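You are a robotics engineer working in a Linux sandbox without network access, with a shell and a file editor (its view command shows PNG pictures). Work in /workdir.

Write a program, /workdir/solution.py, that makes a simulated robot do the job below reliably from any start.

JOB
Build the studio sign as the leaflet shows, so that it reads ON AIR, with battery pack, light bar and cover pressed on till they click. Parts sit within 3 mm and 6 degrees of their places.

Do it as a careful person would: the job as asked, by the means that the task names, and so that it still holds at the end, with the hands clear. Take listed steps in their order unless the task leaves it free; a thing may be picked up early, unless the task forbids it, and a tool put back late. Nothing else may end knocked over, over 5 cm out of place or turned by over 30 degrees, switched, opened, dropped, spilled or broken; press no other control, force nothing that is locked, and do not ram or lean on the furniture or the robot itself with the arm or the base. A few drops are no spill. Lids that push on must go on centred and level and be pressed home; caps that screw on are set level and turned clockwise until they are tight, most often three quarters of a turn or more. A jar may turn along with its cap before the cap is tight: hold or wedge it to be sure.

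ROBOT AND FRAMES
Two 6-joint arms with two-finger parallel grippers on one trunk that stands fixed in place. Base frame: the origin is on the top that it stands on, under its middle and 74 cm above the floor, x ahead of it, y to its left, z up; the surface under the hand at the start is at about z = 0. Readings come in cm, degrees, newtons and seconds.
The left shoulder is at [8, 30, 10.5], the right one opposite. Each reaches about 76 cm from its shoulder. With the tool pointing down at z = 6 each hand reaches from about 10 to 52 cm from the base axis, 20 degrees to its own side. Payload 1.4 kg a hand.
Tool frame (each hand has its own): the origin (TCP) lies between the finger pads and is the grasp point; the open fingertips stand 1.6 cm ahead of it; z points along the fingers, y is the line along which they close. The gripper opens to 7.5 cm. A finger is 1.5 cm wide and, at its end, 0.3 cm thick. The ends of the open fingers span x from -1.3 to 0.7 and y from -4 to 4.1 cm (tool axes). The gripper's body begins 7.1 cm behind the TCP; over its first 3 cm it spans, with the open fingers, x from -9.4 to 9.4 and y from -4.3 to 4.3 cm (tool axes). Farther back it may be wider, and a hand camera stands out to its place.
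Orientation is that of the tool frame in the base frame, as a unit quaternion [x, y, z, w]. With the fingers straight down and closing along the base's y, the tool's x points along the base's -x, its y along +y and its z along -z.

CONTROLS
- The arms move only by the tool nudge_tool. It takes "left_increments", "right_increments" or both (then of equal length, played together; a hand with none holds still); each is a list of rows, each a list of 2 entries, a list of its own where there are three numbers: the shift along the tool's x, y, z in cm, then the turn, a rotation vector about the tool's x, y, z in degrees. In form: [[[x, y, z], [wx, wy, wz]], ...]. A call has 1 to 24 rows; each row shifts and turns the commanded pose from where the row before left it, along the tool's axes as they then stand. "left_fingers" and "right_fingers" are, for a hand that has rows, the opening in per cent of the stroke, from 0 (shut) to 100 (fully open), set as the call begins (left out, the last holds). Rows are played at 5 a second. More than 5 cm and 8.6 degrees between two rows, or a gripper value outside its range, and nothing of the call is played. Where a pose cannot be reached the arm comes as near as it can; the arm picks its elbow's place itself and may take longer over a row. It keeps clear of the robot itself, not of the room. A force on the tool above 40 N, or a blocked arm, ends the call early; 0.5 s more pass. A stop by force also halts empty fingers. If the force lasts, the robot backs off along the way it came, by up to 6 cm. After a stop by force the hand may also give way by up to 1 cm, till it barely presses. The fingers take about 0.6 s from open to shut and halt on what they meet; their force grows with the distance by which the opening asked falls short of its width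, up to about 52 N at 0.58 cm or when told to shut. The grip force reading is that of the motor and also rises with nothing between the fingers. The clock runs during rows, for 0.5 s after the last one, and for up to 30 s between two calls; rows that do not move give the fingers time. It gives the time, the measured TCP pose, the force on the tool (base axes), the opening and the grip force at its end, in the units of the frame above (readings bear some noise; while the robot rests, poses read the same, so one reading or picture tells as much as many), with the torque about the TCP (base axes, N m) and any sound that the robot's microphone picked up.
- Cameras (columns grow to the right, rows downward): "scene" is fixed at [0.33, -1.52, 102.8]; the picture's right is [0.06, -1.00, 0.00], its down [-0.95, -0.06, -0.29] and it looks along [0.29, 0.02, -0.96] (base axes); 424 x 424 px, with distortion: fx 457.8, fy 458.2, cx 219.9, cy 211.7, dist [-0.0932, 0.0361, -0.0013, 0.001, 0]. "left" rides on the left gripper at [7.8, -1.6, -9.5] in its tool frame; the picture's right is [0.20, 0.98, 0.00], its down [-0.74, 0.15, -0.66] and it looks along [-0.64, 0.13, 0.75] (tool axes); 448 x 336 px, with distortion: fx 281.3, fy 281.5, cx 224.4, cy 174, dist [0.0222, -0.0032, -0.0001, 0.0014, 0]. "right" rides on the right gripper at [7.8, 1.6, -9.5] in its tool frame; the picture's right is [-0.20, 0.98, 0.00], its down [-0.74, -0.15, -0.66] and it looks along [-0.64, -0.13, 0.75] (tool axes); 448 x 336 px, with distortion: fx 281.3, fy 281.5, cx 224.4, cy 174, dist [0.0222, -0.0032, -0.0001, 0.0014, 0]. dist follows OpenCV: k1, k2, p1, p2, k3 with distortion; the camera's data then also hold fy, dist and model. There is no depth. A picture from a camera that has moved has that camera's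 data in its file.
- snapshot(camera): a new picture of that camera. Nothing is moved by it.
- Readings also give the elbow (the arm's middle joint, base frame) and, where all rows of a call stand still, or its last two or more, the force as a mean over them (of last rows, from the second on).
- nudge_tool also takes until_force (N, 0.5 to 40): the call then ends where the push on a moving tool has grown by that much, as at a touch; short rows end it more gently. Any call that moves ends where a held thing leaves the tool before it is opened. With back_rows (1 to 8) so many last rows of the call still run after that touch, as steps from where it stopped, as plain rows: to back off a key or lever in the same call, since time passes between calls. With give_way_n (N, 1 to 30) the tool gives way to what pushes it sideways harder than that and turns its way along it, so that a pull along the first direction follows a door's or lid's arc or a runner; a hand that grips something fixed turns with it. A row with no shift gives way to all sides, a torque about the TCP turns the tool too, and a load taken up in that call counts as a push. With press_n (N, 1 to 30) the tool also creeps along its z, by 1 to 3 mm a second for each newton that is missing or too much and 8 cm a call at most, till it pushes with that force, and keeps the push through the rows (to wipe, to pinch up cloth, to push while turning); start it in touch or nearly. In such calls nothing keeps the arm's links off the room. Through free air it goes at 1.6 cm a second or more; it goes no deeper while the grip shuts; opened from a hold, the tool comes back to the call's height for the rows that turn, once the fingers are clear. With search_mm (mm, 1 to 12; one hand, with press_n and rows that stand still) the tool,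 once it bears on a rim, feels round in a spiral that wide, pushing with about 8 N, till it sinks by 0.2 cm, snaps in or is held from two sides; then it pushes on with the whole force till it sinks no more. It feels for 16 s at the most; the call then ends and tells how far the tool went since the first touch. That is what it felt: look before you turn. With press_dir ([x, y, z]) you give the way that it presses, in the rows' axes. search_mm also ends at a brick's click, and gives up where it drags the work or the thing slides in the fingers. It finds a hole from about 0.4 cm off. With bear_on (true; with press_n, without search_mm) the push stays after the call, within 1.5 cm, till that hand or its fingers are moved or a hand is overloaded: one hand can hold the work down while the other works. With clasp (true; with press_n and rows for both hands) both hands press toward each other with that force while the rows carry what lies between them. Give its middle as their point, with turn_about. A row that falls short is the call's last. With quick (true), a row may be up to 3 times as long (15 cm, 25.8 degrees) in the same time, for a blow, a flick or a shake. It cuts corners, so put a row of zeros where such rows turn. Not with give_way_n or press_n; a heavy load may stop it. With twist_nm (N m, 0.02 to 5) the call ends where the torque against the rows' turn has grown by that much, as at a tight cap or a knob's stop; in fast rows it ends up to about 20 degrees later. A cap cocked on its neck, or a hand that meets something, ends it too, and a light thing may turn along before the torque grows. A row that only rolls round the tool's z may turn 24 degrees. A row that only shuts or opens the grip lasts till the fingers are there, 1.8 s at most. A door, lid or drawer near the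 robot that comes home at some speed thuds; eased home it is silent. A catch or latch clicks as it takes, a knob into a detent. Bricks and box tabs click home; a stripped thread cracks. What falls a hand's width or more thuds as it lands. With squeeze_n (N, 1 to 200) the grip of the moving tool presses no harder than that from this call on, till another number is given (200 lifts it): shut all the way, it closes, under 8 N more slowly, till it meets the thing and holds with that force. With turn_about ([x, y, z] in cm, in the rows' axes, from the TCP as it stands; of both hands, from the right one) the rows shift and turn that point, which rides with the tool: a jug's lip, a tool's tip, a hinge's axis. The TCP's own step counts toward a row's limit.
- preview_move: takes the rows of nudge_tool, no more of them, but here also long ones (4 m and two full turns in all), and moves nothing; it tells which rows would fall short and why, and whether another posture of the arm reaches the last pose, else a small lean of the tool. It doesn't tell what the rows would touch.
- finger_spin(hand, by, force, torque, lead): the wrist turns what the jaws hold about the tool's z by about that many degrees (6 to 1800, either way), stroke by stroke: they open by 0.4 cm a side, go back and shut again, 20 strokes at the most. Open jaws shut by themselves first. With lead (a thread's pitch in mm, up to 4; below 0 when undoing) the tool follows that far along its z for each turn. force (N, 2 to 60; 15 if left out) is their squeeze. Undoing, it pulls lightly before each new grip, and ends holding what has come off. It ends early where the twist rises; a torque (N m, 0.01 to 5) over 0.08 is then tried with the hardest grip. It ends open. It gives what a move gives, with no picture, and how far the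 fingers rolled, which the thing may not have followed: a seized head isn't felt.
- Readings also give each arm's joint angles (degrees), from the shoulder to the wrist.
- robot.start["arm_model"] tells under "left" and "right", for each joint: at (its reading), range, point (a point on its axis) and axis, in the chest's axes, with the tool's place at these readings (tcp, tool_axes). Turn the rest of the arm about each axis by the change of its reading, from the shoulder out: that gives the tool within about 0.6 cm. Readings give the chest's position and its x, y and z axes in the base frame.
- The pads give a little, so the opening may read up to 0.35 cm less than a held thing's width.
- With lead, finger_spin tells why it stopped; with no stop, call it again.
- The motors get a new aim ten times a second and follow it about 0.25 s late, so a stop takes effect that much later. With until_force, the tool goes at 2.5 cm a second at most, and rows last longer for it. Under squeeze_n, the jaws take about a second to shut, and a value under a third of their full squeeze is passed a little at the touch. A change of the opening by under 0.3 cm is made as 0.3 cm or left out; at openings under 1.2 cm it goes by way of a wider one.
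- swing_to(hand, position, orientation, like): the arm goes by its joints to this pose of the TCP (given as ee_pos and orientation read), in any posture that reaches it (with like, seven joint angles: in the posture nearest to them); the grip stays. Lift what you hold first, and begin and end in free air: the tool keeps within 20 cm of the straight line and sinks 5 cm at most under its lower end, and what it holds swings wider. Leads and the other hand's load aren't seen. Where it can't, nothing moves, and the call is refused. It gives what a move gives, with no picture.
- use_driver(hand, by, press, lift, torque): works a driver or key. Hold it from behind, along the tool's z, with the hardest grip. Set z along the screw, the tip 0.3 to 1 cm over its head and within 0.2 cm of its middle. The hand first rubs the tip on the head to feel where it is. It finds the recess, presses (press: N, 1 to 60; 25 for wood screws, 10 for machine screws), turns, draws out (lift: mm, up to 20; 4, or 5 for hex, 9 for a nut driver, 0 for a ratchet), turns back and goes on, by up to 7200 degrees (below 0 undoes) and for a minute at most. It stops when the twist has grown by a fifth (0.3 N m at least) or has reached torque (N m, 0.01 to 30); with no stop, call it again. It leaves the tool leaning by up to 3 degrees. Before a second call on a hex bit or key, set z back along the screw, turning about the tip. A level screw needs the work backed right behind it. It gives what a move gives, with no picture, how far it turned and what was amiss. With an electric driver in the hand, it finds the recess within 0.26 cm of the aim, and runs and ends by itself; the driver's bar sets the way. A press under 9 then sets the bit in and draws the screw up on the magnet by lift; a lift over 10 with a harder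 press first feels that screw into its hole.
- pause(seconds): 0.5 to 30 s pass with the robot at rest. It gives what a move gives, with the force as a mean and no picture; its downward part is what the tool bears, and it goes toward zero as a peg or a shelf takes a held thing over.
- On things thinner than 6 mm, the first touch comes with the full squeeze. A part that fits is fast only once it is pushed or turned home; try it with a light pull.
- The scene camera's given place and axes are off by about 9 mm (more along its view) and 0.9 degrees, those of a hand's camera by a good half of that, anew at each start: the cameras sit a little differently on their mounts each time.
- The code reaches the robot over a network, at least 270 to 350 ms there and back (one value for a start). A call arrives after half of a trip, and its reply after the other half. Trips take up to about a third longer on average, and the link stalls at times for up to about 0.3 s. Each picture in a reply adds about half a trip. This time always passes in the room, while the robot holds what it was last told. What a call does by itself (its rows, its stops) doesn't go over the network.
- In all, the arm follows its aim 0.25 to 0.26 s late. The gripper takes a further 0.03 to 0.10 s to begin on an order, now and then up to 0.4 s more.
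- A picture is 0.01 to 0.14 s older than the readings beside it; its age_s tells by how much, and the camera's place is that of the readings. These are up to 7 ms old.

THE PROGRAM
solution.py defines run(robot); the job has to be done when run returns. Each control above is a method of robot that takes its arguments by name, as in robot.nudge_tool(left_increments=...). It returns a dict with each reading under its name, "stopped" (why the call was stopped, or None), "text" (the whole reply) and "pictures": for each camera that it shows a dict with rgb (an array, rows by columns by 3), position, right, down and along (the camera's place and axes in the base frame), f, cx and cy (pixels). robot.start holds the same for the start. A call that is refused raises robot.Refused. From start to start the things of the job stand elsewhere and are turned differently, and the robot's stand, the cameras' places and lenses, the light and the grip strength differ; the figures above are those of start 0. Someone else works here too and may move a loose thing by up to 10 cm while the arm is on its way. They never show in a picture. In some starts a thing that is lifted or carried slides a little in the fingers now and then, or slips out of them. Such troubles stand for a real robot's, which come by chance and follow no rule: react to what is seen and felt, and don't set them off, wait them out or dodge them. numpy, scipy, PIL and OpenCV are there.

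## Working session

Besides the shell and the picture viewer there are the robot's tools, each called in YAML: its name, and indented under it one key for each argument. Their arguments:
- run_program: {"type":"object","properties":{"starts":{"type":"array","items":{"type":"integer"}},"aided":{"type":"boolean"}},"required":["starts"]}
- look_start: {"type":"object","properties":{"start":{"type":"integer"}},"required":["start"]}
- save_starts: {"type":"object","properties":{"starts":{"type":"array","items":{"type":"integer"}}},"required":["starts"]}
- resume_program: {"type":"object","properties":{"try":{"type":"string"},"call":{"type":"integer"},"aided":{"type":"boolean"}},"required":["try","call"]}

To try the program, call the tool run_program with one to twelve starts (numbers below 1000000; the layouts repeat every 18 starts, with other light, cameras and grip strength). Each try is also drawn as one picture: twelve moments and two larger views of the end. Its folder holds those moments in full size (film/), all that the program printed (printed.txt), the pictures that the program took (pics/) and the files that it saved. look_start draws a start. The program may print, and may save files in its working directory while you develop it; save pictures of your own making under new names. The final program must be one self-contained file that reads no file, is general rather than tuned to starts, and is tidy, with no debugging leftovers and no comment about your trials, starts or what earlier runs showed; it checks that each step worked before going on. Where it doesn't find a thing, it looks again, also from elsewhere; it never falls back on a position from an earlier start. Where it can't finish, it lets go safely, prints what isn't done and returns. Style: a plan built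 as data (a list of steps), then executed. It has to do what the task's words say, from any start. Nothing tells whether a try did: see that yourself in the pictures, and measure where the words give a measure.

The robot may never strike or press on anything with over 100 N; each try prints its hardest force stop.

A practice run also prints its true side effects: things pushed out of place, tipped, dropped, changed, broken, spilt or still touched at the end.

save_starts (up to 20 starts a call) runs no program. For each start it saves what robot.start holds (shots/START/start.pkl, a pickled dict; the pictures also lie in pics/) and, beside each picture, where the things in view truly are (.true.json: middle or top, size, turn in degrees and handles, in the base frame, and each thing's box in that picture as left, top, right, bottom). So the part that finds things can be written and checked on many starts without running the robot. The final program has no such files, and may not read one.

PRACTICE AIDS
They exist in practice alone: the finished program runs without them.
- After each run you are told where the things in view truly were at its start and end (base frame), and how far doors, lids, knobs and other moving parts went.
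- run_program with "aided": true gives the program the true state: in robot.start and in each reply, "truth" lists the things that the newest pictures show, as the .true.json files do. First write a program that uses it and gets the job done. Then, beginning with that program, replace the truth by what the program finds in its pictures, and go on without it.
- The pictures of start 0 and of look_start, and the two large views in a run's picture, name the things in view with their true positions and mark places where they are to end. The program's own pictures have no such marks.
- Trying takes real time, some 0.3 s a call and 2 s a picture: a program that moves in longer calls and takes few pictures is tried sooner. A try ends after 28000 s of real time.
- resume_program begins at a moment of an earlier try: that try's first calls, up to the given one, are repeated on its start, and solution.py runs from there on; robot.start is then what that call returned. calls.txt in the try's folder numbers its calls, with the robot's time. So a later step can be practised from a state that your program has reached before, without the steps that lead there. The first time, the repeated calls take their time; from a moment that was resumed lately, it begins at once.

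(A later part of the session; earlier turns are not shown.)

```bash
mkdir -p /workdir/src /workdir/dev; cd /workdir; cat > src/a_kin.py <<'E'
import math

import cv2
import numpy as np
from scipy import ndimage
from scipy.spatial.transform import Rotation

# ---------------------------------------------------------------- geometry (cm, degrees)

X, Y, Z = np.eye(3)


def unit(v):
    v = np.asarray(v, float)
    return v / np.linalg.norm(v)


def rot(axis, degrees):
    return cv2.Rodrigues(unit(axis) * math.radians(degrees))[0]


def rotvec(R):
    """Rotation vector of a matrix, in degrees."""
    return np.degrees(Rotation.from_matrix(R).as_rotvec())


def from_rotvec(w):
    return cv2.Rodrigues(np.radians(np.asarray(w, float)))[0]


def pose(R=None, p=(0, 0, 0)):
    T = np.eye(4)
    if R is not None:
        T[:3, :3] = R
    T[:3, 3] = p
    return T


def shift(x, y=None, z=None):
    return pose(None, x if y is None else (x, y, z))


def inv(T):
    return pose(T[:3, :3].T, -T[:3, :3].T @ T[:3, 3])


def apply(T, points):
    return np.asarray(points, float) @ T[:3, :3].T + T[:3, 3]


def turn_at(R, point):
    return pose(R, point - R @ point)


def gap(A, B):
    """Distance and angle between two poses."""
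    c = (np.trace(A[:3, :3].T @ B[:3, :3]) - 1) / 2
    return np.linalg.norm(A[:3, 3] - B[:3, 3]), math.degrees(math.acos(min(1, max(-1, c))))


def blend(A, B, s):
    return pose(A[:3, :3] @ from_rotvec(s * rotvec(A[:3, :3].T @ B[:3, :3])), A[:3, 3] + s * (B[:3, 3] - A[:3, 3]))


def tool_axes(along, closing):
    """Tool orientation from the direction of the fingers and the line along which they close."""
    z = unit(along)
    y = unit(closing - z * np.dot(closing, z))
    return np.column_stack([np.cross(y, z), y, z])


# ---------------------------------------------------------------- arm kinematics

DOWN = np.diag([-1.0, 1.0, -1.0])
SIDE = {"left": 1, "right": -1}
FOOT_X, FOOT_Y, SHOULDER_OUT, SHOULDER_Z = 6.0, 30.0, 2.0, 10.5
UPPER_ARM, FOREARM, FOREARM_BEND = 26.4, math.hypot(24.5, 6.0), math.atan2(6.0, 24.5)
WRIST_LINK, WRIST_TO_TCP = 7.4, np.array([4.4, 0.0, 16.63])
JOINT_LOW = np.array([-148, -88, 2, -88, 2, -118.0])
JOINT_HIGH = np.array([173, 118, 175, 88, 178, 118.0])


def forward(side, q):
    """TCP pose and the chain shoulder, elbow, wrist pitch, wrist centre for six joint angles."""
    s = SIDE[side]
    Rz = rot(Z, -s * q[0])
    shoulder = np.array([FOOT_X, s * FOOT_Y, SHOULDER_Z]) + Rz @ (SHOULDER_OUT * X)
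    elbow = shoulder + Rz @ rot(Y, q[1]) @ (UPPER_ARM * Z)
    pitch = elbow + Rz @ rot(Y, q[1] + q[2] - 90 - math.degrees(FOREARM_BEND)) @ (FOREARM * X)
    Rp = Rz @ rot(Y, q[1] + q[2] + q[3] - 180)
    wrist = pitch - Rp @ (WRIST_LINK * Z)
    R = Rp @ rot(X, s * (q[4] - 90)) @ rot(Z, s * q[5]) @ DOWN
    return pose(R, wrist + R @ WRIST_TO_TCP), np.array([shoulder, elbow, pitch, wrist])


def inverse(side, T, margin=3.0):
    """Elbow-up joint angles for a TCP pose, or None where a joint would come within margin of its stop."""
    s = SIDE[side]
    R = T[:3, :3]
    w = T[:3, 3] - R @ WRIST_TO_TCP - (FOOT_X, s * FOOT_Y, SHOULDER_Z)
    reach = math.hypot(w[0], w[1])
    if reach < 7:
        return None
    c, n = w[0] / reach, w[1] / reach
    M = np.array([[c, n, 0], [-n, c, 0], [0, 0, 1]]) @ R @ DOWN
    side_turn = math.asin(max(-1, min(1, -M[1, 2])))
    pitch = math.atan2(M[0, 2], M[2, 2])
    roll = math.atan2(M[1, 0], M[1, 1])
    r = reach + WRIST_LINK * math.sin(pitch) - SHOULDER_OUT
    h = w[2] + WRIST_LINK * math.cos(pitch)
    cosine = (r * r + h * h - UPPER_ARM ** 2 - FOREARM ** 2) / (2 * UPPER_ARM * FOREARM)
    if abs(cosine) > 0.96:
        return None
    bend = math.acos(cosine)
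    q2 = math.atan2(r, h) - math.atan2(FOREARM * math.sin(bend), UPPER_ARM + FOREARM * cosine)
    q3 = bend + FOREARM_BEND
    q = np.degrees([-s * math.atan2(n, c), q2, q3, pitch + math.pi - q2 - q3,
                    math.pi / 2 + s * side_turn, s * roll])
    if np.any(q < JOINT_LOW + margin) or np.any(q > JOINT_HIGH - margin):
        return None
    return q
E
cat > /tmp/t.py <<'E'
exec(open('/workdir/src/a_kin.py').read())
import pickle
np.set_printoptions(precision=3,suppress=True)
d=pickle.load(open('/workdir/shots/0/start.pkl','rb'))
for h in SIDE:
    q=np.delete(d['arm_model'][h]['at'],2)
    T,ch=forward(h,q);print(T,d[h+'_ee_pos'],Rotation.from_quat(d[h+'_orientation']).as_matrix(),ch)
    print(inverse(h,T),q)
    for k in range(200):
        q=JOINT_LOW+(JOINT_HIGH-JOINT_LOW)*np.random.rand(6)
        T,_=forward(h,q);q2=inverse(h,T)
        if q2 is not None: assert gap(forward(h,q2)[0],T)[0]<1e-6 and gap(forward(h,q2)[0],T)[1]<1e-3
E
python3 /tmp/t.py
cat > dev/base0.py <<'E'
import pickle,time
np.set_printoptions(precision=2,suppress=True,linewidth=200)
def read_pose(r,h): return pose(Rotation.from_quat(r[h+'_orientation']).as_matrix(),r[h+'_ee_pos'])
def read_q(r,h): return np.delete(r[h+'_joint angles'],2)
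class B:
    def __init__(s,robot):
        s.robot=robot;s.r=robot.start;s.cmd={h:read_pose(s.r,h) for h in SIDE};s.n=0
    def rows(s,h,poses):
        out=[];A=s.cmd[h]
        for T in poses:
            d,a=gap(A,T);n=max(1,math.ceil(max(d/3.5,a/7)))
            P=A
            for i in range(1,n+1):
                N=blend(A,T,i/n);D=inv(P)@N
                out.append([D[:3,3].tolist(),rotvec(D[:3,:3]).tolist()]);P=N
            A=T
        s.cmd[h]=A
        return out
    def play(s,h,poses,fingers=None,**kw):
        rows=s.rows(h,poses)
        for i in range(0,len(rows),24):
            a={h+'_increments':rows[i:i+24]}
            if fingers is not None: a[h+'_fingers']=fingers
            t=time.time()
            s.r=s.robot.nudge_tool(**a,**kw)
            if s.r['stopped']: print('STOP',s.r['stopped'])
        return s.r
    def goto(s,h,T,**kw):
        q0=inverse(h,s.cmd[h],-5);q1=inverse(h,T)
        if q1 is None: print('unreachable',T[:3,3]);return None
        A=s.cmd[h];ps=[];last=A
        for u in np.linspace(0,1,101)[1:]:
            N=forward(h,q0+(q1-q0)*u)[0];d,a=gap(last,N)
            if d>3 or a>6 or u==1: ps.append(N);last=N
        r=s.play(h,ps,**kw)
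        M=read_pose(r,h)
        print(h,'t',r['t'],'cmd',T[:3,3],'err',M[:3,3]-T[:3,3],rotvec(M[:3,:3]@T[:3,:3].T),'q',read_q(r,h),'F',r[h+'_force'],list(r.get('pictures',{})))
        return r
    def snap(s,c,tag=''):
        r=s.robot.snapshot(camera=c)
        pickle.dump(r,open(f'snap{s.n:03d}_{c}.pkl','wb'));print('snap',s.n,c,tag);s.n+=1
        return r
CAM={'left':pose(np.array([[.2,.98,0],[-.74,.15,-.66],[-.64,.13,.75]]).T,[7.8,-1.6,-9.5]),'right':pose(np.array([[-.2,.98,0],[-.74,-.15,-.66],[-.64,-.13,.75]]).T,[7.8,1.6,-9.5])}
for h in CAM:
    u,_,v=np.linalg.svd(CAM[h][:3,:3]);CAM[h][:3,:3]=u@v
def view(h,target,az,el,dist,roll=0):
    # camera looks at target along azimuth az, el below horizontal
    z=np.array([math.cos(math.radians(el))*math.cos(math.radians(az)),math.cos(math.radians(el))*math.sin(math.radians(az)),-math.sin(math.radians(el))])
    x=np.array([-math.sin(math.radians(az)),math.cos(math.radians(az)),0])
    R=np.column_stack([x,np.cross(z,x),z])@rot(Z,roll)
    return pose(R,np.array(target)-dist*z)@inv(CAM[h])
E
cat > dev/e1.py <<'E'
def run(robot):
    b=B(robot)
    t=time.time();r=robot.nudge_tool(left_increments=[[[0,0,0],[0,0,0]]]);print(time.time()-t,r['text'],r.keys())
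    for i in range(3):
        r=robot.nudge_tool(left_increments=[[[0,0,0],[0,0,0]]]);print(r['left_ee_pos'],r['t'])
    b.goto('left',shift(0,0,6)@b.cmd['left'])
    b.goto('right',shift(0,0,6)@b.cmd['right'])
    t=time.time();r=b.snap('right');print(time.time()-t,r['text'],r.keys())
    h='right'
    for tg,az,el,d in [((29,-4,2),45,70,30),((29,-4,2),10,70,30),((29,-4,2),80,65,28),((29,-4,2),0,50,32),((29,-4,2),0,85,25),((27,-15,6),30,60,25),((42,3,1),45,60,25),((48,-17,2),20,55,22),((60,-4,13),20,30,33),((60,-14,8),10,30,28),((35,-22,4),60,60,28),((35,-33,2),0,75,28),((35,-33,2),-60,65,28)]:
        T=view(h,tg,az,el,d)
        if T[2,3]<14: print('low',T[:3,3]);continue
        if b.goto(h,T): b.snap(h,str((tg,az,el,d)))
    b.snap('scene')
E
cat src/a_kin.py dev/base0.py dev/e1.py > solution.py
cat > /tmp/t.py <<'E'
exec(open('/workdir/solution.py').read())
h='right'
for tg,az,el,d in [((29,-4,2),45,70,30),((29,-4,2),10,70,30),((29,-4,2),80,65,28),((29,-4,2),0,50,32),((29,-4,2),0,85,25),((27,-15,6),30,60,25),((42,3,1),45,60,25),((48,-17,2),20,55,22),((60,-4,13),20,30,33),((60,-14,8),10,30,28),((35,-22,4),60,60,28),((35,-33,2),0,75,28),((35,-33,2),-60,65,28)]:
    T=view(h,tg,az,el,d);print(tg,az,el,T[:3,3],T[:3,2],inverse(h,T))
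E
python3 /tmp/t.py
```

```text
[[-1.    -0.004 -0.01  39.786]
 [-0.004  1.    -0.013 29.297]
 [ 0.01  -0.013 -1.    11.232]
 [ 0.     0.     0.     1.   ]] [39.8, 29.29, 11.23] [[-1.    -0.004 -0.01 ]
 [-0.004  1.    -0.012]
 [ 0.01  -0.012 -1.   ]] [[ 8.    29.976 10.5  ]
 [19.223 29.838 34.395]
 [44.432 29.53  35.214]
 [44.357 29.531 27.815]]
[ 0.7  25.16 76.74 78.68 89.25  0.94] [ 0.7  25.16 76.74 78.68 89.25  0.94]
[[ -1.      0.006  -0.02   39.827]
 [  0.006   1.      0.016 -29.379]
 [  0.02    0.016  -1.     12.107]
 [  0.      0.      0.      1.   ]] [39.83, -29.4, 12.15] [[-1.     0.006 -0.018]
 [ 0.006  1.     0.016]
 [ 0.018  0.016 -1.   ]] [[  8.    -29.983  10.5  ]
 [ 19.539 -29.884  34.244]
 [ 44.698 -29.669  36.044]
 [ 44.554 -29.67   28.645]]
[ 0.49 25.92 73.75 81.45 89.08  0.84] [ 0.49 25.92 73.75 81.45 89.08  0.84]
(29, -4, 2) 45 70 [24.59 -8.43 18.46] [-0.25 -0.25 -0.93] None
(29, -4, 2) 10 70 [22.84 -5.1  18.46] [-0.35 -0.06 -0.93] None
(29, -4, 2) 80 65 [ 27.83 -10.72  16.04] [-0.05 -0.27 -0.96] None
(29, -4, 2) 0 50 [16.21 -4.01 16.86] [-0.02  0.   -1.  ] None
(29, -4, 2) 0 85 [27.66 -4.01 14.54] [-0.59  0.   -0.81] None
(27, -15, 6) 30 60 [ 21.36 -18.27  16.8 ] [-0.17 -0.1  -0.98] None
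(42, 3, 1) 45 60 [37.4  -1.62 11.8 ] [-0.14 -0.14 -0.98] None
(48, -17, 2) 20 55 [ 42.64 -18.96   9.73] [-0.1  -0.04 -0.99] None
(60, -4, 13) 20 30 [ 43.12 -10.16  23.09] [ 0.3   0.11 -0.95] None
(60, -14, 8) 10 30 [ 46.57 -16.38  15.59] [ 0.32  0.06 -0.95] [20.02 29.06 60.58 71.74 93.22 -2.01]
(35, -22, 4) 60 60 [ 31.   -28.95  17.39] [-0.1  -0.17 -0.98] None
(35, -33, 2) 0 75 [ 30.72 -33.01  17.01] [-0.44  0.   -0.9 ] None
(35, -33, 2) -60 65 [ 31.58 -27.1   16.04] [-0.14  0.24 -0.96] None
```

```bash
cd /workdir; cat >> dev/base0.py <<'E'
def best_view(h,target,az,el,dist,zmin=14):
    best=None
    for da in [0,-10,10,-20,20]:
      for de in [0,-5,-10,5,-15,-20]:
        for dd in [0,3,6]:
          for roll in range(-180,180,10):
            T=view(h,target,az+da,el+de,dist+dd,roll)
            q=inverse(h,T,5)
            if q is None or T[2,3]<zmin or T[2,2]>-0.5: continue
            pts=apply(T,[[9.4,4,-7],[9.4,-4,-7],[-9.4,4,-7],[-9.4,-4,-7],[0,4,1.6],[0,-4,1.6],[-9,0,-24]])
            if pts[:,2].min()<zmin-1.5 or (pts[:,0]-0.4*pts[:,2]).max()>49: continue
            c=abs(da)/10+abs(de)/5+dd/3+abs(roll)/90
            if best is None or c<best[0]: best=(c,T,(da,de,dd,roll))
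    return best
E
cat > dev/e1.py <<'E'
VIEWS=[('right',(29,-4,2),45,70,30),('right',(29,-4,2),90,85,28),('right',(29,-4,2),80,55,28),('right',(29,-4,2),20,45,30),('right',(27,-16,7),90,45,22),('right',(42,3,1),45,50,28),('right',(48,-17,2),20,45,26),('right',(58,-12,13),20,30,33),('right',(58,-14,8),10,30,26),('right',(35,-22,4),80,45,28),('right',(35,-33,2),-90,75,28),('right',(35,-33,2),-80,45,28),('right',(35,-33,2),0,40,28),
('left',(29,-4,2),-90,75,28),('left',(29,-4,2),-40,45,28),('left',(42,3,1),-70,50,24),('left',(58,6,14),-20,30,30),('left',(58,6,7),-20,30,26),('left',(50,24,1),0,55,25),('left',(25,20,3),-80,55,24),('left',(35,20,1),-90,85,32)]
def run(robot):
    b=B(robot)
    t=time.time();r=robot.nudge_tool(left_increments=[[[0,0,0],[0,0,0]]]);print(time.time()-t,r['text'],r.keys())
    for i in range(3):
        r=robot.nudge_tool(left_increments=[[[0,0,0],[0,0,0]]]);print(r['left_ee_pos'],r['t'])
    home={h:pose(rot(Y,-10)@DOWN,[38,30*SIDE[h],18]) for h in SIDE}
    for h in SIDE: b.goto(h,home[h])
    t=time.time();r=b.snap('right');print(time.time()-t,r['text'],r.keys())
    prev='right'
    for h,tg,az,el,d in VIEWS:
        if h!=prev: b.goto(prev,home[prev]);prev=h
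        v=best_view(h,tg,az,el,d)
        if v and b.goto(h,v[1]): b.snap(h,str((tg,az,el,d,v[2])))
    b.goto(h,home[h])
    b.snap('scene')
E
cat src/a_kin.py dev/base0.py dev/e1.py > solution.py
cat > /tmp/t.py <<'E'
exec(open('/workdir/solution.py').read())
print(inverse('left',pose(rot(Y,-10)@DOWN,[38,30,18])))
for h,tg,az,el,d in VIEWS:
    v=best_view(h,tg,az,el,d)
    if v: print(tg,az,el,v[2],v[1][:3,3],v[1][:3,2],inverse(h,v[1]))
    else: print(tg,az,el,None)
E
time python3 /tmp/t.py
```

```text
[-0.   12.46 77.18 80.35 90.    0.  ]
(29, -4, 2) 45 70 (0, 0, 0, 90) [24.56 -8.09 18.54] [-0.28  0.65 -0.71] [ 20.66   4.05 103.1   75.76  45.15  45.4 ]
(29, -4, 2) 90 85 (0, 0, 0, -60) [29.22 -5.47 17.54] [ 0.57 -0.26 -0.78] [ 70.71  11.23  95.41  77.7  128.6  -87.66]
(29, -4, 2) 80 55 (0, 0, 0, -10) [ 27.46 -13.02  14.65] [ 0.1  -0.12 -0.99] [ 50.44   6.85  94.18  80.65  98.49 -48.83]
(29, -4, 2) 20 45 (0, 0, 0, 0) [17.14 -8.33 14.28] [ 0.06  0.02 -1.  ] [ 59.62  -0.49 100.5   76.99  92.48  28.05]
(27, -16, 7) 90 45 (0, 5, 0, 0) [ 27.01 -22.36  14.2 ] [-0.   -0.02 -1.  ] [ 31.35  -7.68 108.07  80.19  90.94 -70.15]
(42, 3, 1) 45 50 (0, 0, 6, -50) [32.24 -7.04 17.46] [ 0.47 -0.24 -0.85] [ 59.58  19.52  78.94  79.6  121.85 -36.49]
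(48, -17, 2) 20 45 (0, 0, 6, 0) [ 34.81 -21.81  15.69] [ 0.06  0.02 -1.  ] [ 17.77  12.27  83.14  80.69  89.84 -13.72]
(58, -12, 13) 20 30 (0, 0, 0, -20) [ 41.16 -18.23  23.11] [ 0.4  -0.09 -0.91] [ 27.62  18.19  60.57  82.42 105.57 -19.44]
(58, -14, 8) 10 30 (0, 0, 0, 0) [ 46.28 -16.08  14.59] [ 0.32  0.06 -0.95] [20.55 27.95 64.57 68.87 93.39 -1.51]
(35, -22, 4) 80 45 (0, 0, 0, 0) [ 33.06 -33.04  14.86] [ 0.01  0.07 -1.  ] [  0.5   -1.    99.64  80.65  86.17 -90.98]
(35, -33, 2) -90 75 (0, 0, 0, 10) [ 35.03 -28.73  17.01] [ 0.11  0.43 -0.9 ] [-19.76   4.88  97.47  80.08  63.67  67.24]
(35, -33, 2) -80 45 (0, 0, 3, 0) [ 32.67 -19.87  14.98] [ 0.01 -0.07 -1.  ] [14.29  4.16 94.06 82.07 93.89 82.8 ]
(35, -33, 2) 0 40 (0, 5, 3, 0) [ 21.67 -33.01  14.98] [ 0.07  0.   -1.  ] [ -6.47 -18.74 113.95  80.92  89.56 -17.95]
(29, -4, 2) -90 75 (0, 0, 0, 50) [29.2   0.18 17.04] [ 0.5   0.21 -0.84] [ 71.64  23.58  77.26  82.15 123.03 -74.77]
(29, -4, 2) -40 45 (0, 0, 3, 0) [18.8   4.58 14.98] [ 0.05 -0.04 -1.  ] [62.47  9.1  88.54 78.75 91.48 10.92]
(42, 3, 1) -70 50 (0, 5, 6, 20) [38.57 12.7  15.29] [ 0.19  0.15 -0.97] [ 39.67  22.9   73.39  80.78 103.37 -58.  ]
(58, 6, 14) -20 30 (0, 0, 0, -30) [43.53 11.15 22.61] [ 0.23 -0.43 -0.87] [17.9  28.23 48.23 81.3  70.    9.96]
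(58, 6, 7) -20 30 (0, 0, 3, 0) [44.37 10.97 15.09] [ 0.3  -0.11 -0.95] [27.77 28.67 62.35 70.25 92.5  -4.14]
(50, 24, 1) 0 55 (0, 0, 6, -50) [39.19 23.82 16.15] [ 0.09 -0.5  -0.86] [-6.59 18.72 81.42 78.02 59.32 22.79]
(25, 20, 3) -80 55 (0, 0, 3, 10) [23.56 28.45 14.83] [ 0.1   0.12 -0.99] [ 27.   -22.49 118.97  81.67  98.45 -72.53]
(35, 20, 1) -90 85 (0, 0, 0, 40) [35.17 21.89 20.52] [ 0.42  0.44 -0.79] [ 42.13  -2.68 102.81  78.38 127.36 -98.69]
real	0m3.622s
user	0m3.776s
sys	0m0.044s
```

run_program:
  starts: [0]
  aided: true

```text
start 0: the program ran to its end; ended at 116 s after 57 calls; force stops 0; side effects: none; picture: runs/003_start0/film.png
truly, at the start (base frame, cm): o-shaped letter middle [22.0, 16.8, 3.5], turned -174.0 degrees; n-shaped letter middle [42.9, 28.0, 3.5], turned 75.0 degrees; a-shaped letter middle [53.6, 28.2, 0.6], turned 126.0 degrees; i-shaped letter middle [54.7, 21.6, 0.6], turned 104.0 degrees; r-shaped letter middle [27.3, 23.0, 3.5], turned -134.0 degrees; red panel middle [35.5, -22.3, 4.9], turned 0.0 degrees; light bar middle [42.0, 3.8, 1.3], turned -61.0 degrees; battery pack middle [48.2, -17.0, 2.0], turned -110.0 degrees; sign cover middle [35.5, -33.5, 1.9], turned 0.0 degrees; field recorder middle [48.0, 38.5, 3.1], turned -90.0 degrees; purple t-shirt middle [36.3, -51.2, 4.4], its own corners (two of the hem, then the upper outer ends) [[35.5, -41.8, 0.3], [38.1, -52.2, 0.2], [23.4, -43.1, 1.2], [42.2, -44.3, 0.1]], the middle of its top edge [33.1, -62.2, 0.5], 12% lying open; blue lead middle [33.4, 49.5, 0.3]; headphone amp middle [48.0, 51.5, 3.7], turned -90.0 degrees; blue work board middle [35.5, -4.0, 1.3], turned -90.0 degrees; sign plinth middle [29.1, -4.0, 6.1], turned -90.0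 degrees; studio sign leaflet middle [61.2, -4.2, 13.3], turned -90.0 degrees
truly, at the end (base frame, cm): o-shaped letter middle [22.0, 16.8, 3.5], turned -174.0 degrees; n-shaped letter middle [42.9, 28.0, 3.5], turned 75.0 degrees; a-shaped letter middle [53.6, 28.2, 0.6], turned 126.0 degrees; i-shaped letter middle [54.7, 21.6, 0.6], turned 104.0 degrees; r-shaped letter middle [27.3, 23.0, 3.5], turned -134.0 degrees; red panel middle [35.5, -22.3, 4.9], turned 0.0 degrees; light bar middle [42.0, 3.8, 1.3], turned -61.0 degrees; battery pack middle [48.2, -17.0, 2.0], turned -110.0 degrees; sign cover middle [35.5, -33.5, 1.9], turned 0.0 degrees; field recorder middle [48.0, 38.5, 3.1], turned -90.0 degrees; purple t-shirt middle [36.3, -51.2, 4.4], its own corners (two of the hem, then the upper outer ends) [[35.5, -41.8, 0.3], [38.1, -52.2, 0.2], [23.4, -43.1, 1.2], [42.2, -44.3, 0.1]], the middle of its top edge [33.1, -62.2, 0.5], 12% lying open; blue lead middle [33.4, 49.5, 0.3]; purple lead middle [25.5, 49.5, 0.3]; sign plinth middle [29.2, -4.0, 6.1], turned -90.0 degrees; blue work board middle [35.5, -4.0, 1.3], turned -90.0 degrees; studio sign leaflet middle [61.2, -4.2, 13.3], turned -90.0 degrees
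5.0, 1.3, 2.2] []
snap 10 right ((35, -22, 4), 80, 45, 28, (0, 0, 0, 0))
right t 60.2 cmd [ 35.03 -28.73  17.01] err [-0.68  0.09 -0.33] [-1.26  0.15  1.67] q [-19.3   4.   98.5  80.2  65.   65.9] F [-4.5, 2.9, -2.1] []
snap 11 right ((35, -33, 2), -90, 75, 28, (0, 0, 0, 10))
right t 62.9 cmd [ 32.67 -19.87  14.98] err [-0.37  0.45 -0.22] [1.86 0.25 0.77] q [14.2  3.6 95.4 81.1 92.  81.9] F [-4.7, -2.0, -4.4] []
snap 12 right ((35, -33, 2), -80, 45, 28, (0, 0, 3, 0))
right t 66.9 cmd [ 21.67 -33.01  14.98] err [0.12 0.01 0.21] [-0.89  0.58 -1.32] q [ -5.8 -17.9 113.   81.5  90.6 -16.1] F [2.9, 1.0, 3.8] []
snap 13 right ((35, -33, 2), 0, 40, 28, (0, 5, 3, 0))
right t 69.4 cmd [ 38. -30.  18.] err [-0.54 -0.35 -0.26] [-0.53  0.82  0.76] q [-0.3 12.  78.4 80.5 90.3 -1.1] F [-6.0, -0.6, -4.7] []
left t 78.7 cmd [29.2   0.18 17.04] err [0.08 0.23 0.47] [-2.05  0.62  1.31] q [ 71.   22.6  76.9  82.1 121.8 -74.1] F [0.7, -0.6, 1.5] []
snap 14 left ((29, -4, 2), -90, 75, 28, (0, 0, 0, 50))
left t 83.5 cmd [18.8   4.58 14.98] err [ 0.22 -0.02 -0.2 ] [ 1.44 -0.47 -2.2 ] q [62.9 10.4 87.6 79.4 92.4  9.1] F [0.6, -5.2, 2.7] []
snap 15 left ((29, -4, 2), -40, 45, 28, (0, 0, 3, 0))
left t 86.5 cmd [38.57 12.7  15.29] err [-0.64 -0.23 -0.03] [-1.68 -0.24  1.78] q [ 40.1  21.5  75.   79.8 102.4 -55.8] F [-6.3, 3.9, -3.7] []
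snap 16 left ((42, 3, 1), -70, 50, 24, (0, 5, 6, 20))
left t 91.0 cmd [43.53 11.15 22.61] err [-0.25  0.23  0.06] [ 1.22 -1.28 -1.05] q [18.3 26.9 49.8 80.6 71.2  8.6] F [-6.3, 0.3, -3.9] []
snap 17 left ((58, 6, 14), -20, 30, 30, (0, 0, 0, -30))
left t 93.4 cmd [44.37 10.97 15.09] err [-0.39 -0.01  1.1 ] [-2.24  0.36  1.14] q [27.2 27.8 61.1 71.8 90.7 -2.8] F [0.9, 0.1, 2.4] []
snap 18 left ((58, 6, 7), -20, 30, 26, (0, 0, 3, 0))
left t 97.1 cmd [39.19 23.82 16.15] err [ 0.63  0.41 -0.84] [ 1.96 -0.58 -1.28] q [-6.3 20.3 80.4 77.4 61.2 21.6] F [7.2, 0.3, 1.7] []
snap 19 left ((50, 24, 1), 0, 55, 25, (0, 0, 6, -50))
left t 102.5 cmd [23.56 28.45 14.83] err [ 0.18 -0.31  0.08] [-1.66 -0.21  2.4 ] q [ 26.3 -22.  118.1  81.3  97.1 -70.8] F [3.0, -0.1, 1.9] []
snap 20 left ((25, 20, 3), -80, 55, 24, (0, 0, 3, 10))
left t 105.6 cmd [35.17 21.89 20.52] err [-0.59  0.55 -0.72] [-1.28  1.43  1.69] q [ 41.4  -3.4 104.1  78.6 125.5 -97.6] F [-2.4, 4.7, -3.0] []
snap 21 left ((35, 20, 1), -90, 85, 32, (0, 0, 0, 40))
left t 115.7 cmd [38. 30. 18.] err [-0.26  0.07 -0.01] [ 1.29 -0.44 -1.61] q [ 0.6 11.4 78.6 79.6 91.1 -1.2] F [-5.6, -1.9, -3.3] []
snap 22 scene
```

```bash
cd /workdir/runs/003_start0; ls . pics | head -90 | tr '\n' ' '; head -c 3500 printed.txt; head -8 calls.txt | cut -c1-300
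cat > /workdir/dev/mont.py <<'E'
import sys,pickle,glob,cv2,numpy as np
def load(run,i):
    f=glob.glob(f'/workdir/runs/{run:03d}_*/snap{i:03d}_*.pkl')[0]
    return pickle.load(open(f,'rb'))
def mont(ims,cols,out):
    H=max(i.shape[0] for i in ims);W=max(i.shape[1] for i in ims)
    rows=-(-len(ims)//cols);M=np.zeros((rows*H,cols*W,3),np.uint8)
    for k,im in enumerate(ims): M[k//cols*H:k//cols*H+im.shape[0],k%cols*W:k%cols*W+im.shape[1]]=im
    cv2.imwrite(out,M[:,:,::-1])
if __name__=='__main__':
    run=int(sys.argv[1]);sc=float(sys.argv[2]);cols=int(sys.argv[3]);ims=[]
    for i in sys.argv[4:]:
        im=list(load(run,int(i))['pictures'].values())[0]['rgb']
        im=cv2.resize(np.ascontiguousarray(im[::-1,::-1]),None,fx=sc,fy=sc,interpolation=cv2.INTER_CUBIC)
        cv2.putText(im,i,(5,20),0,.7,(255,255,0),2);ims.append(im)
    mont(ims,cols,'/workdir/v/m.png')
E
python3 /workdir/dev/mont.py 3 1 4 $(seq 1 21 | grep -v -x 13)
```

```text
.: calls.txt film film.png pics printed.txt snap000_right.pkl snap001_right.pkl snap002_right.pkl snap003_right.pkl snap004_right.pkl snap005_right.pkl snap006_right.pkl snap007_right.pkl snap008_right.pkl snap009_right.pkl snap010_right.pkl snap011_right.pkl snap012_right.pkl snap013_right.pkl snap014_left.pkl snap015_left.pkl snap016_left.pkl snap017_left.pkl snap018_left.pkl snap019_left.pkl snap020_left.pkl snap021_left.pkl snap022_scene.pkl solution.py  pics: 000_left.json 000_left.png 000_right.json 000_right.png 000_scene.json 000_scene.png 008_right.json 008_right.png 010_right.json 010_right.png 015_right.json 015_right.png 018_right.json 018_right.png 020_right.json 020_right.png 023_right.json 023_right.png 025_right.json 025_right.png 028_right.json 028_right.png 030_right.json 030_right.png 032_right.json 032_right.png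 035_right.json 035_right.png 041_right.json 041_right.png 043_right.json 043_right.png 046_right.json 046_right.png 051_left.json 051_left.png 054_left.json 054_left.png 056_left.json 056_left.png 059_left.json 059_left.png 061_left.json 061_left.png 064_left.json 064_left.png 067_left.json 067_left.png 069_left.json 069_left.png 073_scene.json 073_scene.png 1.1702158451080322 t: 0.9
left_ee_pos: [39.81, 29.25, 11.23]
left_orientation: [-0.002, 1.0, -0.007, -0.005]
left_force: [0.0, -0.8, -0.5]
left_mean force: [0.13, -0.03, -0.27]
left_wrist_torque: [0.01, -0.02, 0.02]
left_opening: 7.5
left_finger_force: 0.0
left_joint angles: [0.7, 25.2, 0.0, 76.7, 78.7, 89.2, 0.9]
left_elbow: [19.2, 29.8, 34.4]
right_ee_pos: [39.83, -29.37, 12.15]
right_orientation: [0.003, 1.0, 0.008, -0.009]
right_force: [-0.3, 0.7, 0.2]
right_mean force: [-0.12, 0.1, -0.08]
right_wrist_torque: [0.0, 0.01, 0.0]
right_opening: 7.5
right_finger_force: 0.0
right_joint angles: [0.5, 25.9, 0.0, 73.8, 81.4, 89.1, 0.8]
right_elbow: [19.51, -29.9, 34.2]
left joints allow a turn about the tool's z of: [120.0, -120.0]
chest position: [-0.0, -0.01, 10.5]
chest axes: [[1.0, 0.0, 0.0], [0.0, 1.0, 0.0], [0.0, 0.0, 1.0]] dict_keys(['stopped', 'text', 't', 'left_ee_pos', 'left_orientation', 'left_force', 'left_mean force', 'left_wrist_torque', 'left_opening', 'left_finger_force', 'left_joint angles', 'left_elbow', 'right_ee_pos', 'right_orientation', 'right_force', 'right_mean force', 'right_wrist_torque', 'right_opening', 'right_finger_force', 'right_joint angles', 'right_elbow', "left joints allow a turn about the tool's z of", 'chest position', 'chest axes', 'truth', 'pictures'])
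[39.81, 29.25, 11.23] 1.9
[39.81, 29.25, 11.23] 2.9
[39.81, 29.25, 11.23] 3.9
left t 5.3 cmd [38. 30. 18.] err [ 0.65 -0.56  0.05] [-0.7  -0.67  0.17] q [ 0.6 13.4 76.  80.  89.5  0.9] F [4.3, -0.7, 2.7] []
right t 6.8 cmd [ 38. -30.  18.] err [0.16 0.42 0.36] [ 0.91 -0.1   0.08] q [ 0.3 13.  75.7 81.2 89.1  0.3] F [4.8, 0.7, 4.1] []
snap 0 right 
1.2182445526123047 taken dict_keys(['stopped', 'text', 'taken', 'truth', 'pictures'])
right t 10.2 cmd [24.56 -8.09 18.54] err [ 0.3 -0.3 -0.5] [-1.89 -0.24  0.69] q [ 20.6   5.3 101.9  76.7  47.1  44.5] F [6.4, -0.5, 2.2] []
snap 1 right ((29, -4, 2), 45, 70, 30, (0, 0, 0, 90))
right t 20.8 cmd [29.22 -5.47 17.54] err [-0.26 -0.67 -0.32] [ 0.52  1.69 -1.36] q [ 70.1  10.6  96.   78.3 126.8 -86.9] F [-0.2, -6.3, -2.8] []
snap 2 right ((29, -4, 2), 90, 85, 28, (0, 0, 0, -60))
right t 24.4 cmd [ 27.46 -13.02  14.65] err [ 0.19  0.02 -0.93] [-2.33  0.52  1.54] q [ 51.    8.5  95.   80.1  99.6 -49.7] F [-1.4, 0.9, -2.8] []
snap 3 right ((29, -4, 2), 80, 55, 28, (0, 0, 0, -10))
right t 28.2 cmd [17.14 -8.33 14.28] err [ 0.45 -0.07  0.  ] [-1.32  0.09  0.87] q [59.2  1.  99.1 78.  93.1 26.8] F [2.9, 3.9, 2.2] []
snap 4 right ((29, -4, 2), 20, 45, 30, (0, 0, 0, 0))
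right t 32.0 cmd [ 27.01 -22.36  14.2 ] err [0.57 0.33 0.16] [-0.53 -0.75 -0.94] q [ 31.9  -6.4 106.7  79.9  91.8 -68.7] F [3.5, 3.7, 2.5] []
snap 5 right ((27, -16, 7), 90, 45, 22, (0, 5, 0, 0))
right t 34.7 cmd [32.24 -7.04 17.46] err [-0.44 -0.03 -0.32] [0.29 2.41 1.29] q [ 59.5  18.9  79.6  79.7 119.6 -38.1] F [-2.8, -5.9, -3.9] []
snap 6 right ((42, 3, 1), 45, 50, 28, (0, 0, 6, -50))
right t 38.5 cmd [ 34.81 -21.81  15.69] err [ 0.66  0.16 -0.37] [-1.02 -0.54  1.01] q [ 18.3  13.6  82.4  80.   90.9 -14.2] F [5.1, 2.7, 2.9] []
snap 7 right ((48, -17, 2), 20, 45, 26, (0, 0, 6, 0))
right t 40.9 cmd [ 41.16 -18.23  23.11] err [-0.21  0.33  0.12] [ 1.84  0.05 -0.65] q [ 27.5  17.8  60.5  82.3 104.2 -18.3] F [-6.4, -4.5, -6.4] []
snap 8 right ((58, -12, 13), 20, 30, 33, (0, 0, 0, -20))
right t 43.4 cmd [ 46.28 -16.08  14.59] err [-0.19 -0.17  1.09] [-1.1  -1.25  0.99] q [21.  26.9 63.8 69.9 94.6 -2.5] F [0.5, 1.3, 3.5] []
snap 9 right ((58, -14, 8), 10, 30, 21 0.9 s nudge_tool
2 1.9 s nudge_tool
3 2.9 s nudge_tool
4 3.9 s nudge_tool
5 5.3 s nudge_tool
6 6.8 s nudge_tool
7 7.1 s snapshot
8 10.2 s nudge_tool
```

View /workdir/v/m.png

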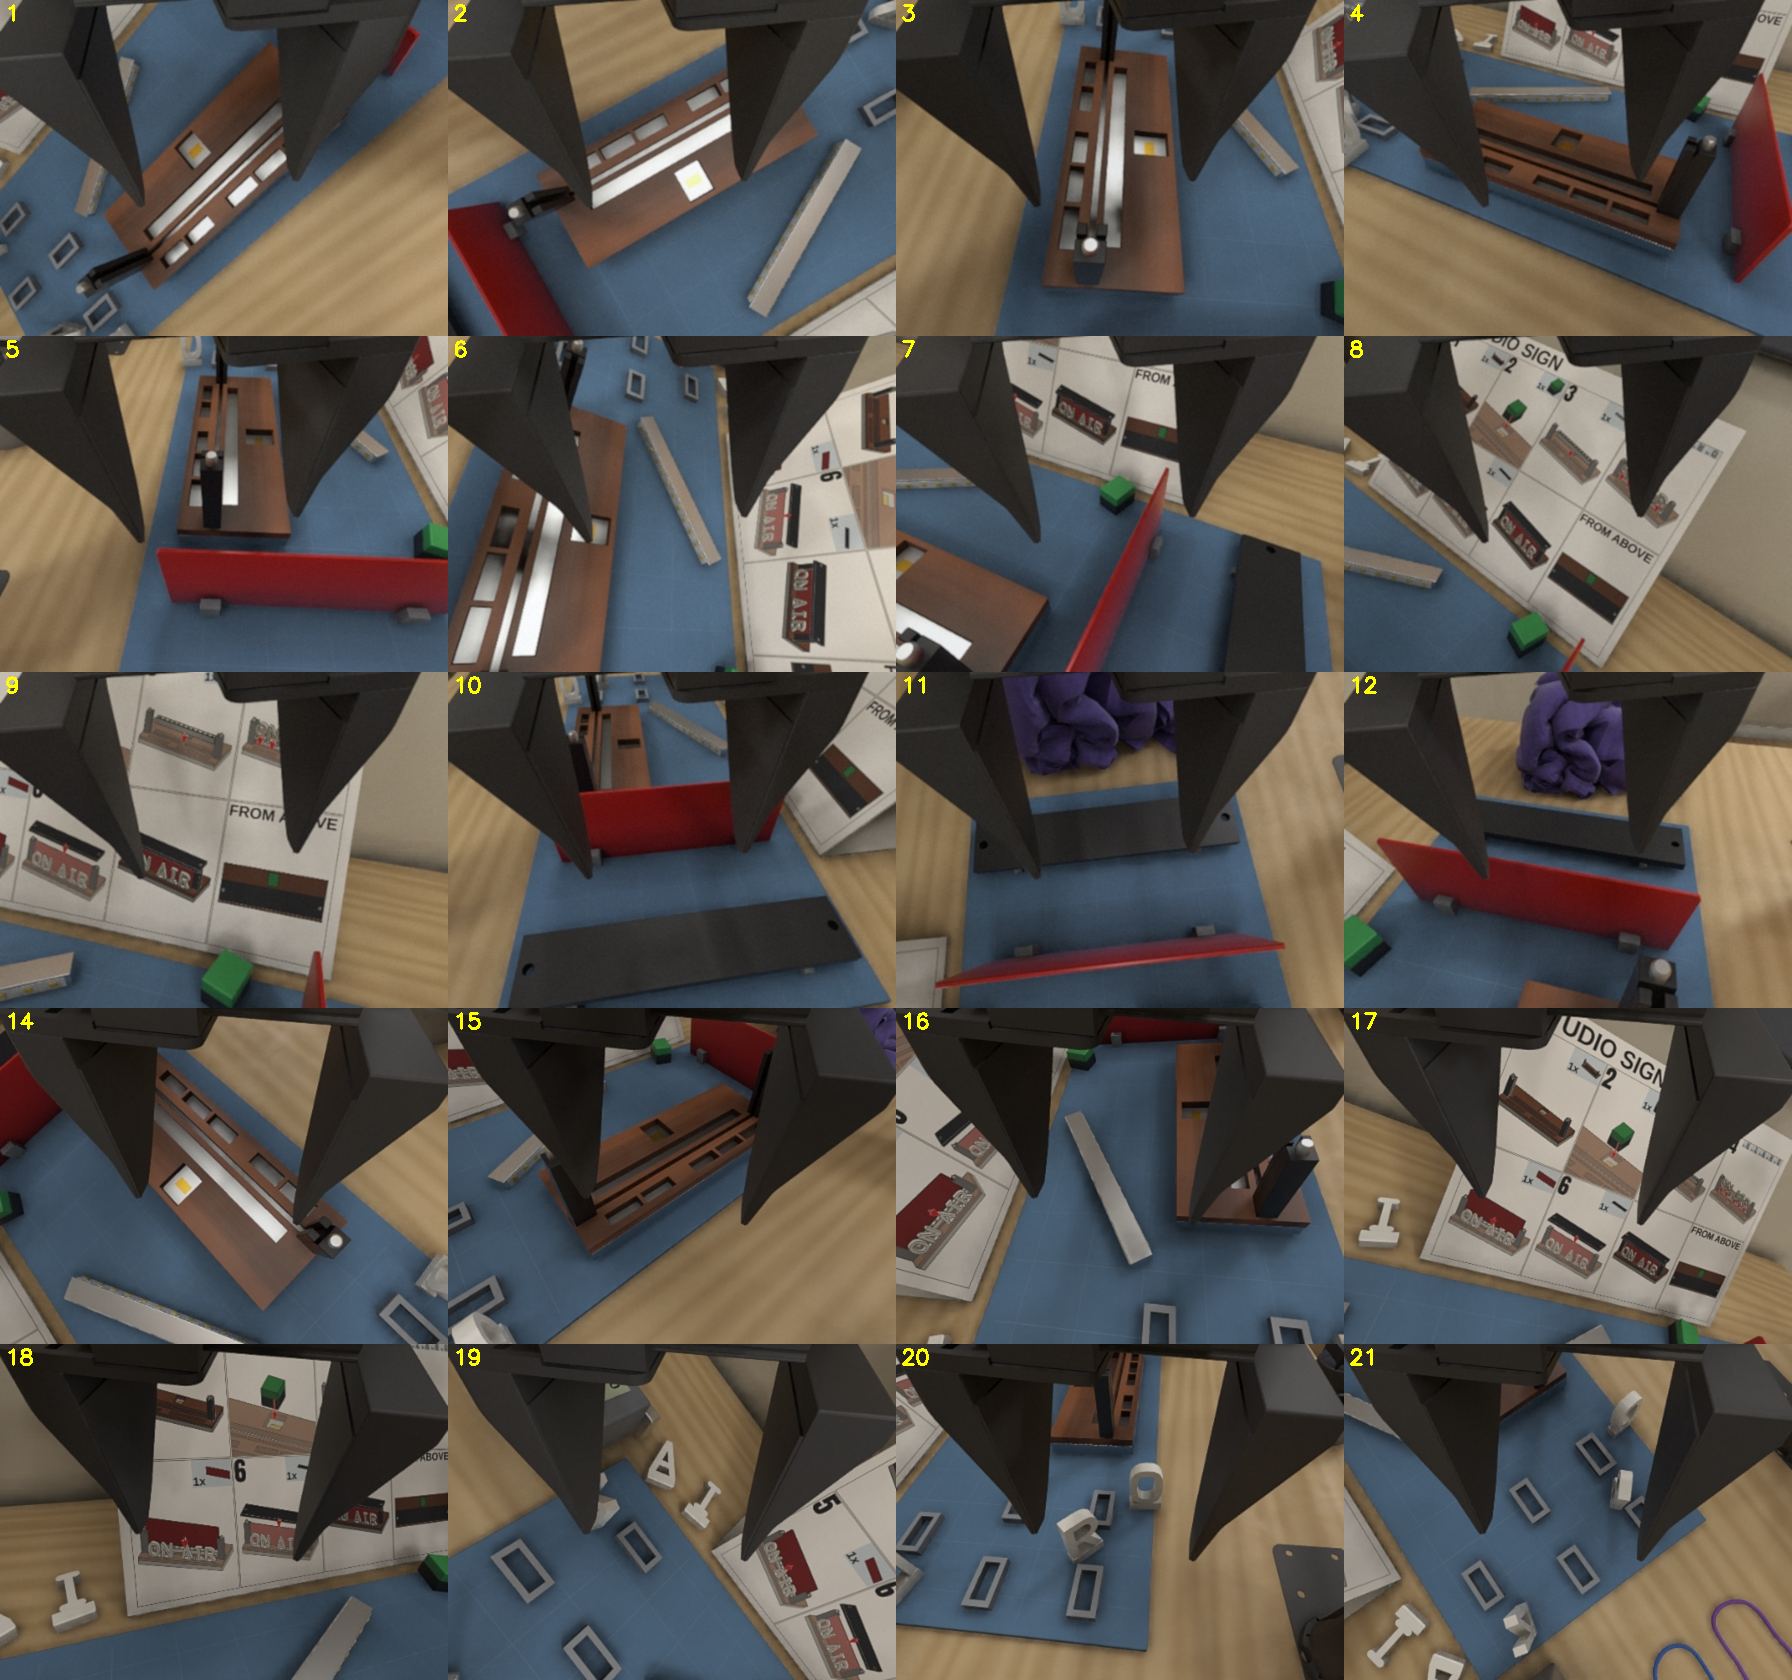

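```bash
cd /workdir; cat > dev/crop.py <<'E'
import sys;sys.path.insert(0,'/workdir/dev')
from mont import *
# usage: crop.py size cols run:idx:cx:cy:half ...   (coordinates in the 180-degree turned picture)
S=int(sys.argv[1]);cols=int(sys.argv[2]);ims=[]
for a in sys.argv[3:]:
    v=a.split(':');run,i,cx,cy,h=map(int,v[:5]);g=float(v[5]) if len(v)>5 else 1
    im=np.ascontiguousarray(list(load(run,i)['pictures'].values())[0]['rgb'][::-1,::-1])
    s=S/(2*h)
    im=cv2.warpAffine(im,np.array([[s,0,S/2-s*cx],[0,s,S/2-s*cy]]),(S,S),flags=cv2.INTER_CUBIC)
    im=(255*(im/255.)**(1/g)).astype(np.uint8)
    cv2.putText(im,a,(5,15),0,.5,(255,255,0),1);ims.append(im)
mont(ims,cols,'/workdir/v/m.png')
E
python3 dev/crop.py 450 4 3:9:185:65:55 3:9:275:220:65 3:9:160:190:60 3:9:60:190:60 3:18:270:60:50 3:17:275:150:45 3:18:185:200:55 3:9:225:300:40 3:9:40:300:45 3:19:240:140:50 3:20:210:170:60 3:3:195:240:55:1.5
```

```text
(no output)
```

View /workdir/v/m.png

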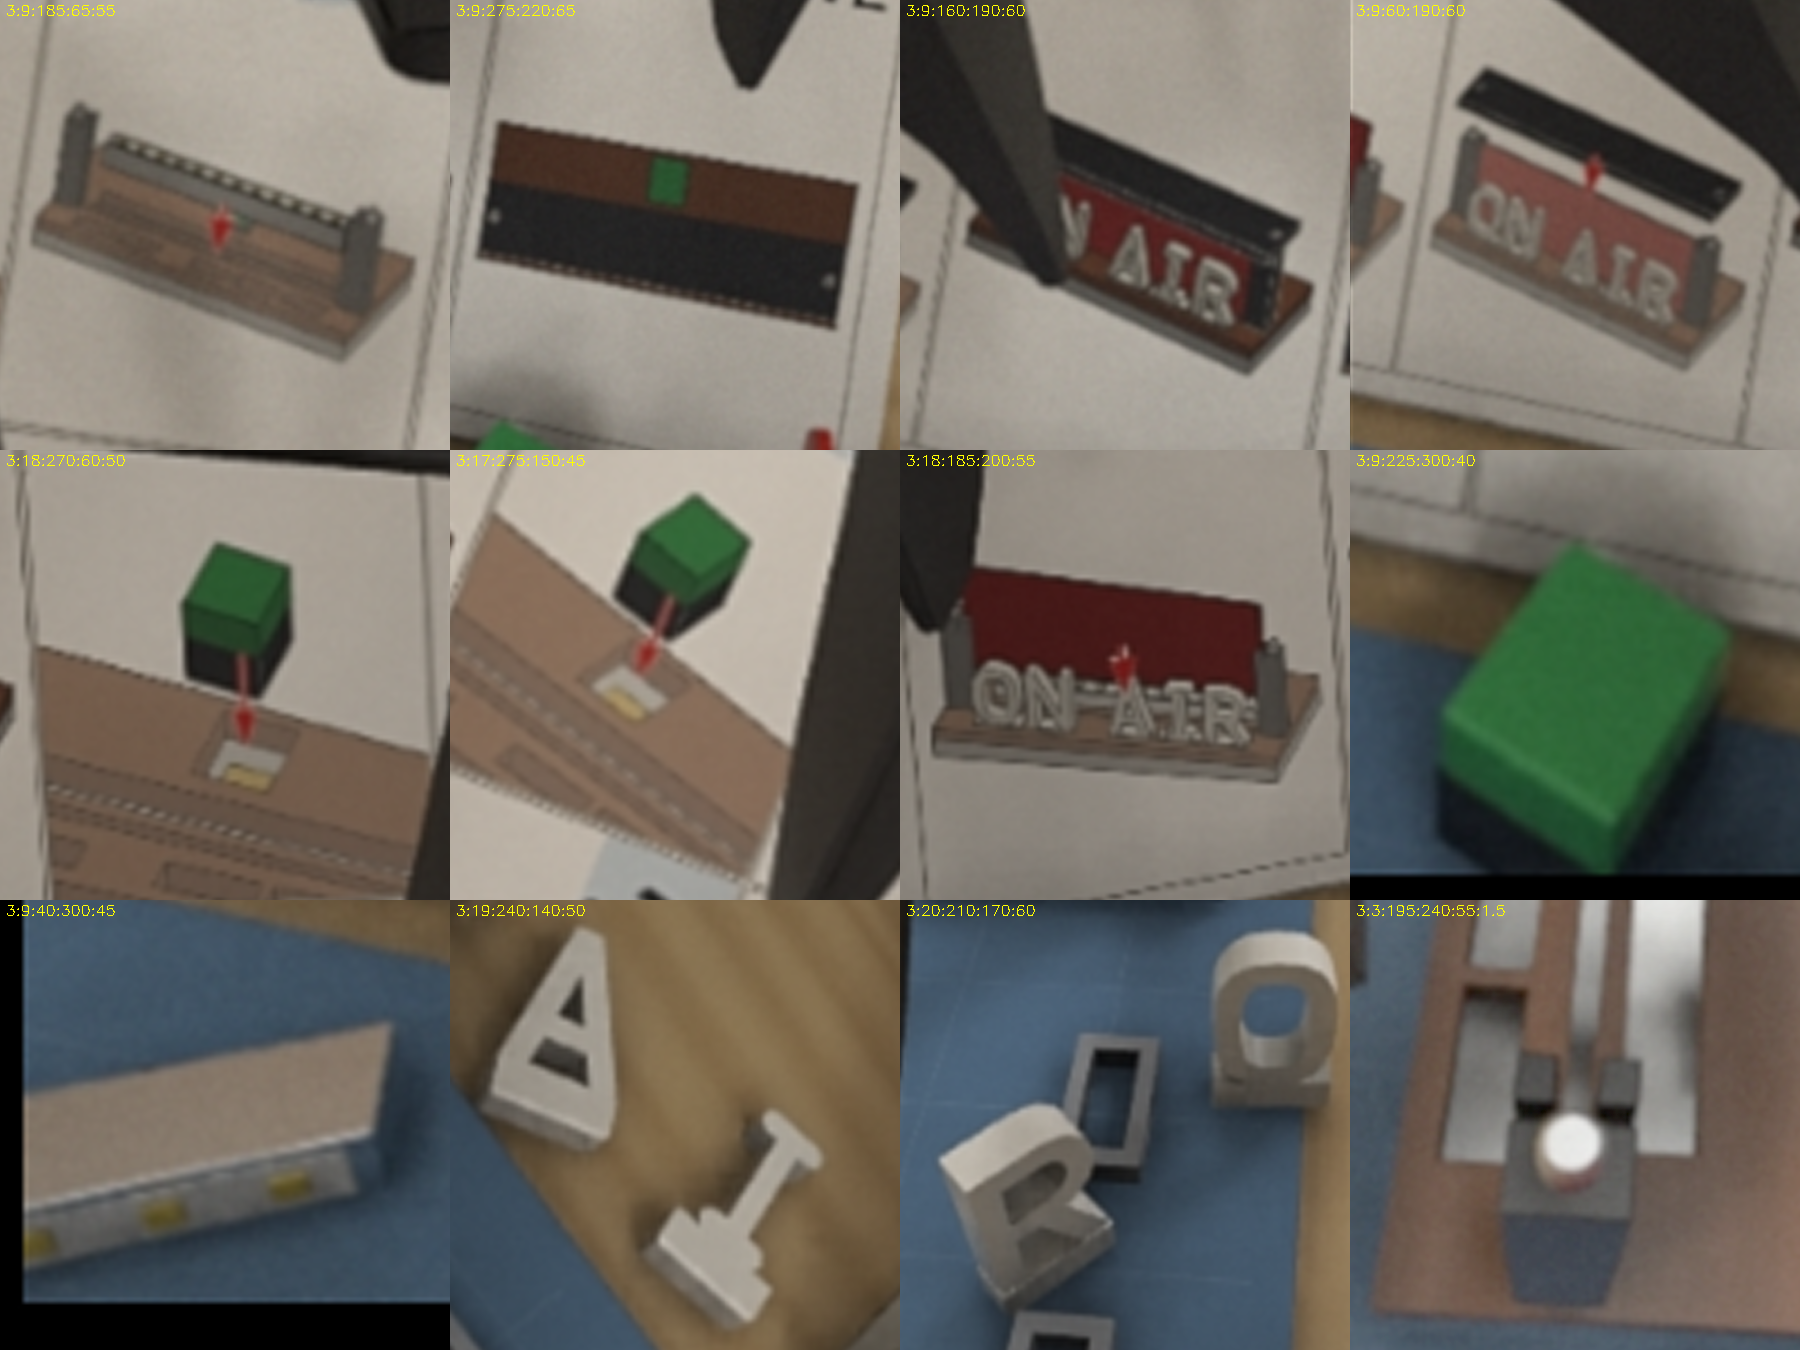

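```bash
cd /workdir; cat > dev/grid.py <<'E'
import sys;sys.path.insert(0,'/workdir/dev')
from mont import *
# raw (not turned) crops with pixel grid ticks: run:idx:x0:y0:x1:y1:scale[:gamma]
ims=[]
for a in sys.argv[2:]:
    v=a.split(':');run,i,x0,y0,x1,y1=map(int,v[:6]);s=float(v[6]);g=float(v[7]) if len(v)>7 else 1
    im=np.ascontiguousarray(list(load(run,i)['pictures'].values())[0]['rgb'])
    im=cv2.warpAffine(im,np.array([[s,0,-s*x0],[0,s,-s*y0]]),(int((x1-x0)*s),int((y1-y0)*s)),flags=cv2.INTER_CUBIC)
    im=(255*(im/255.)**(1/g)).astype(np.uint8)
    ims.append(im)
mont(ims,int(sys.argv[1]),'/workdir/v/m.png')
E
python3 dev/grid.py 2 3:3:180:20:380:320:4:1.5 3:5:130:110:330:330:4:1.5
```

```text
(no output)
```

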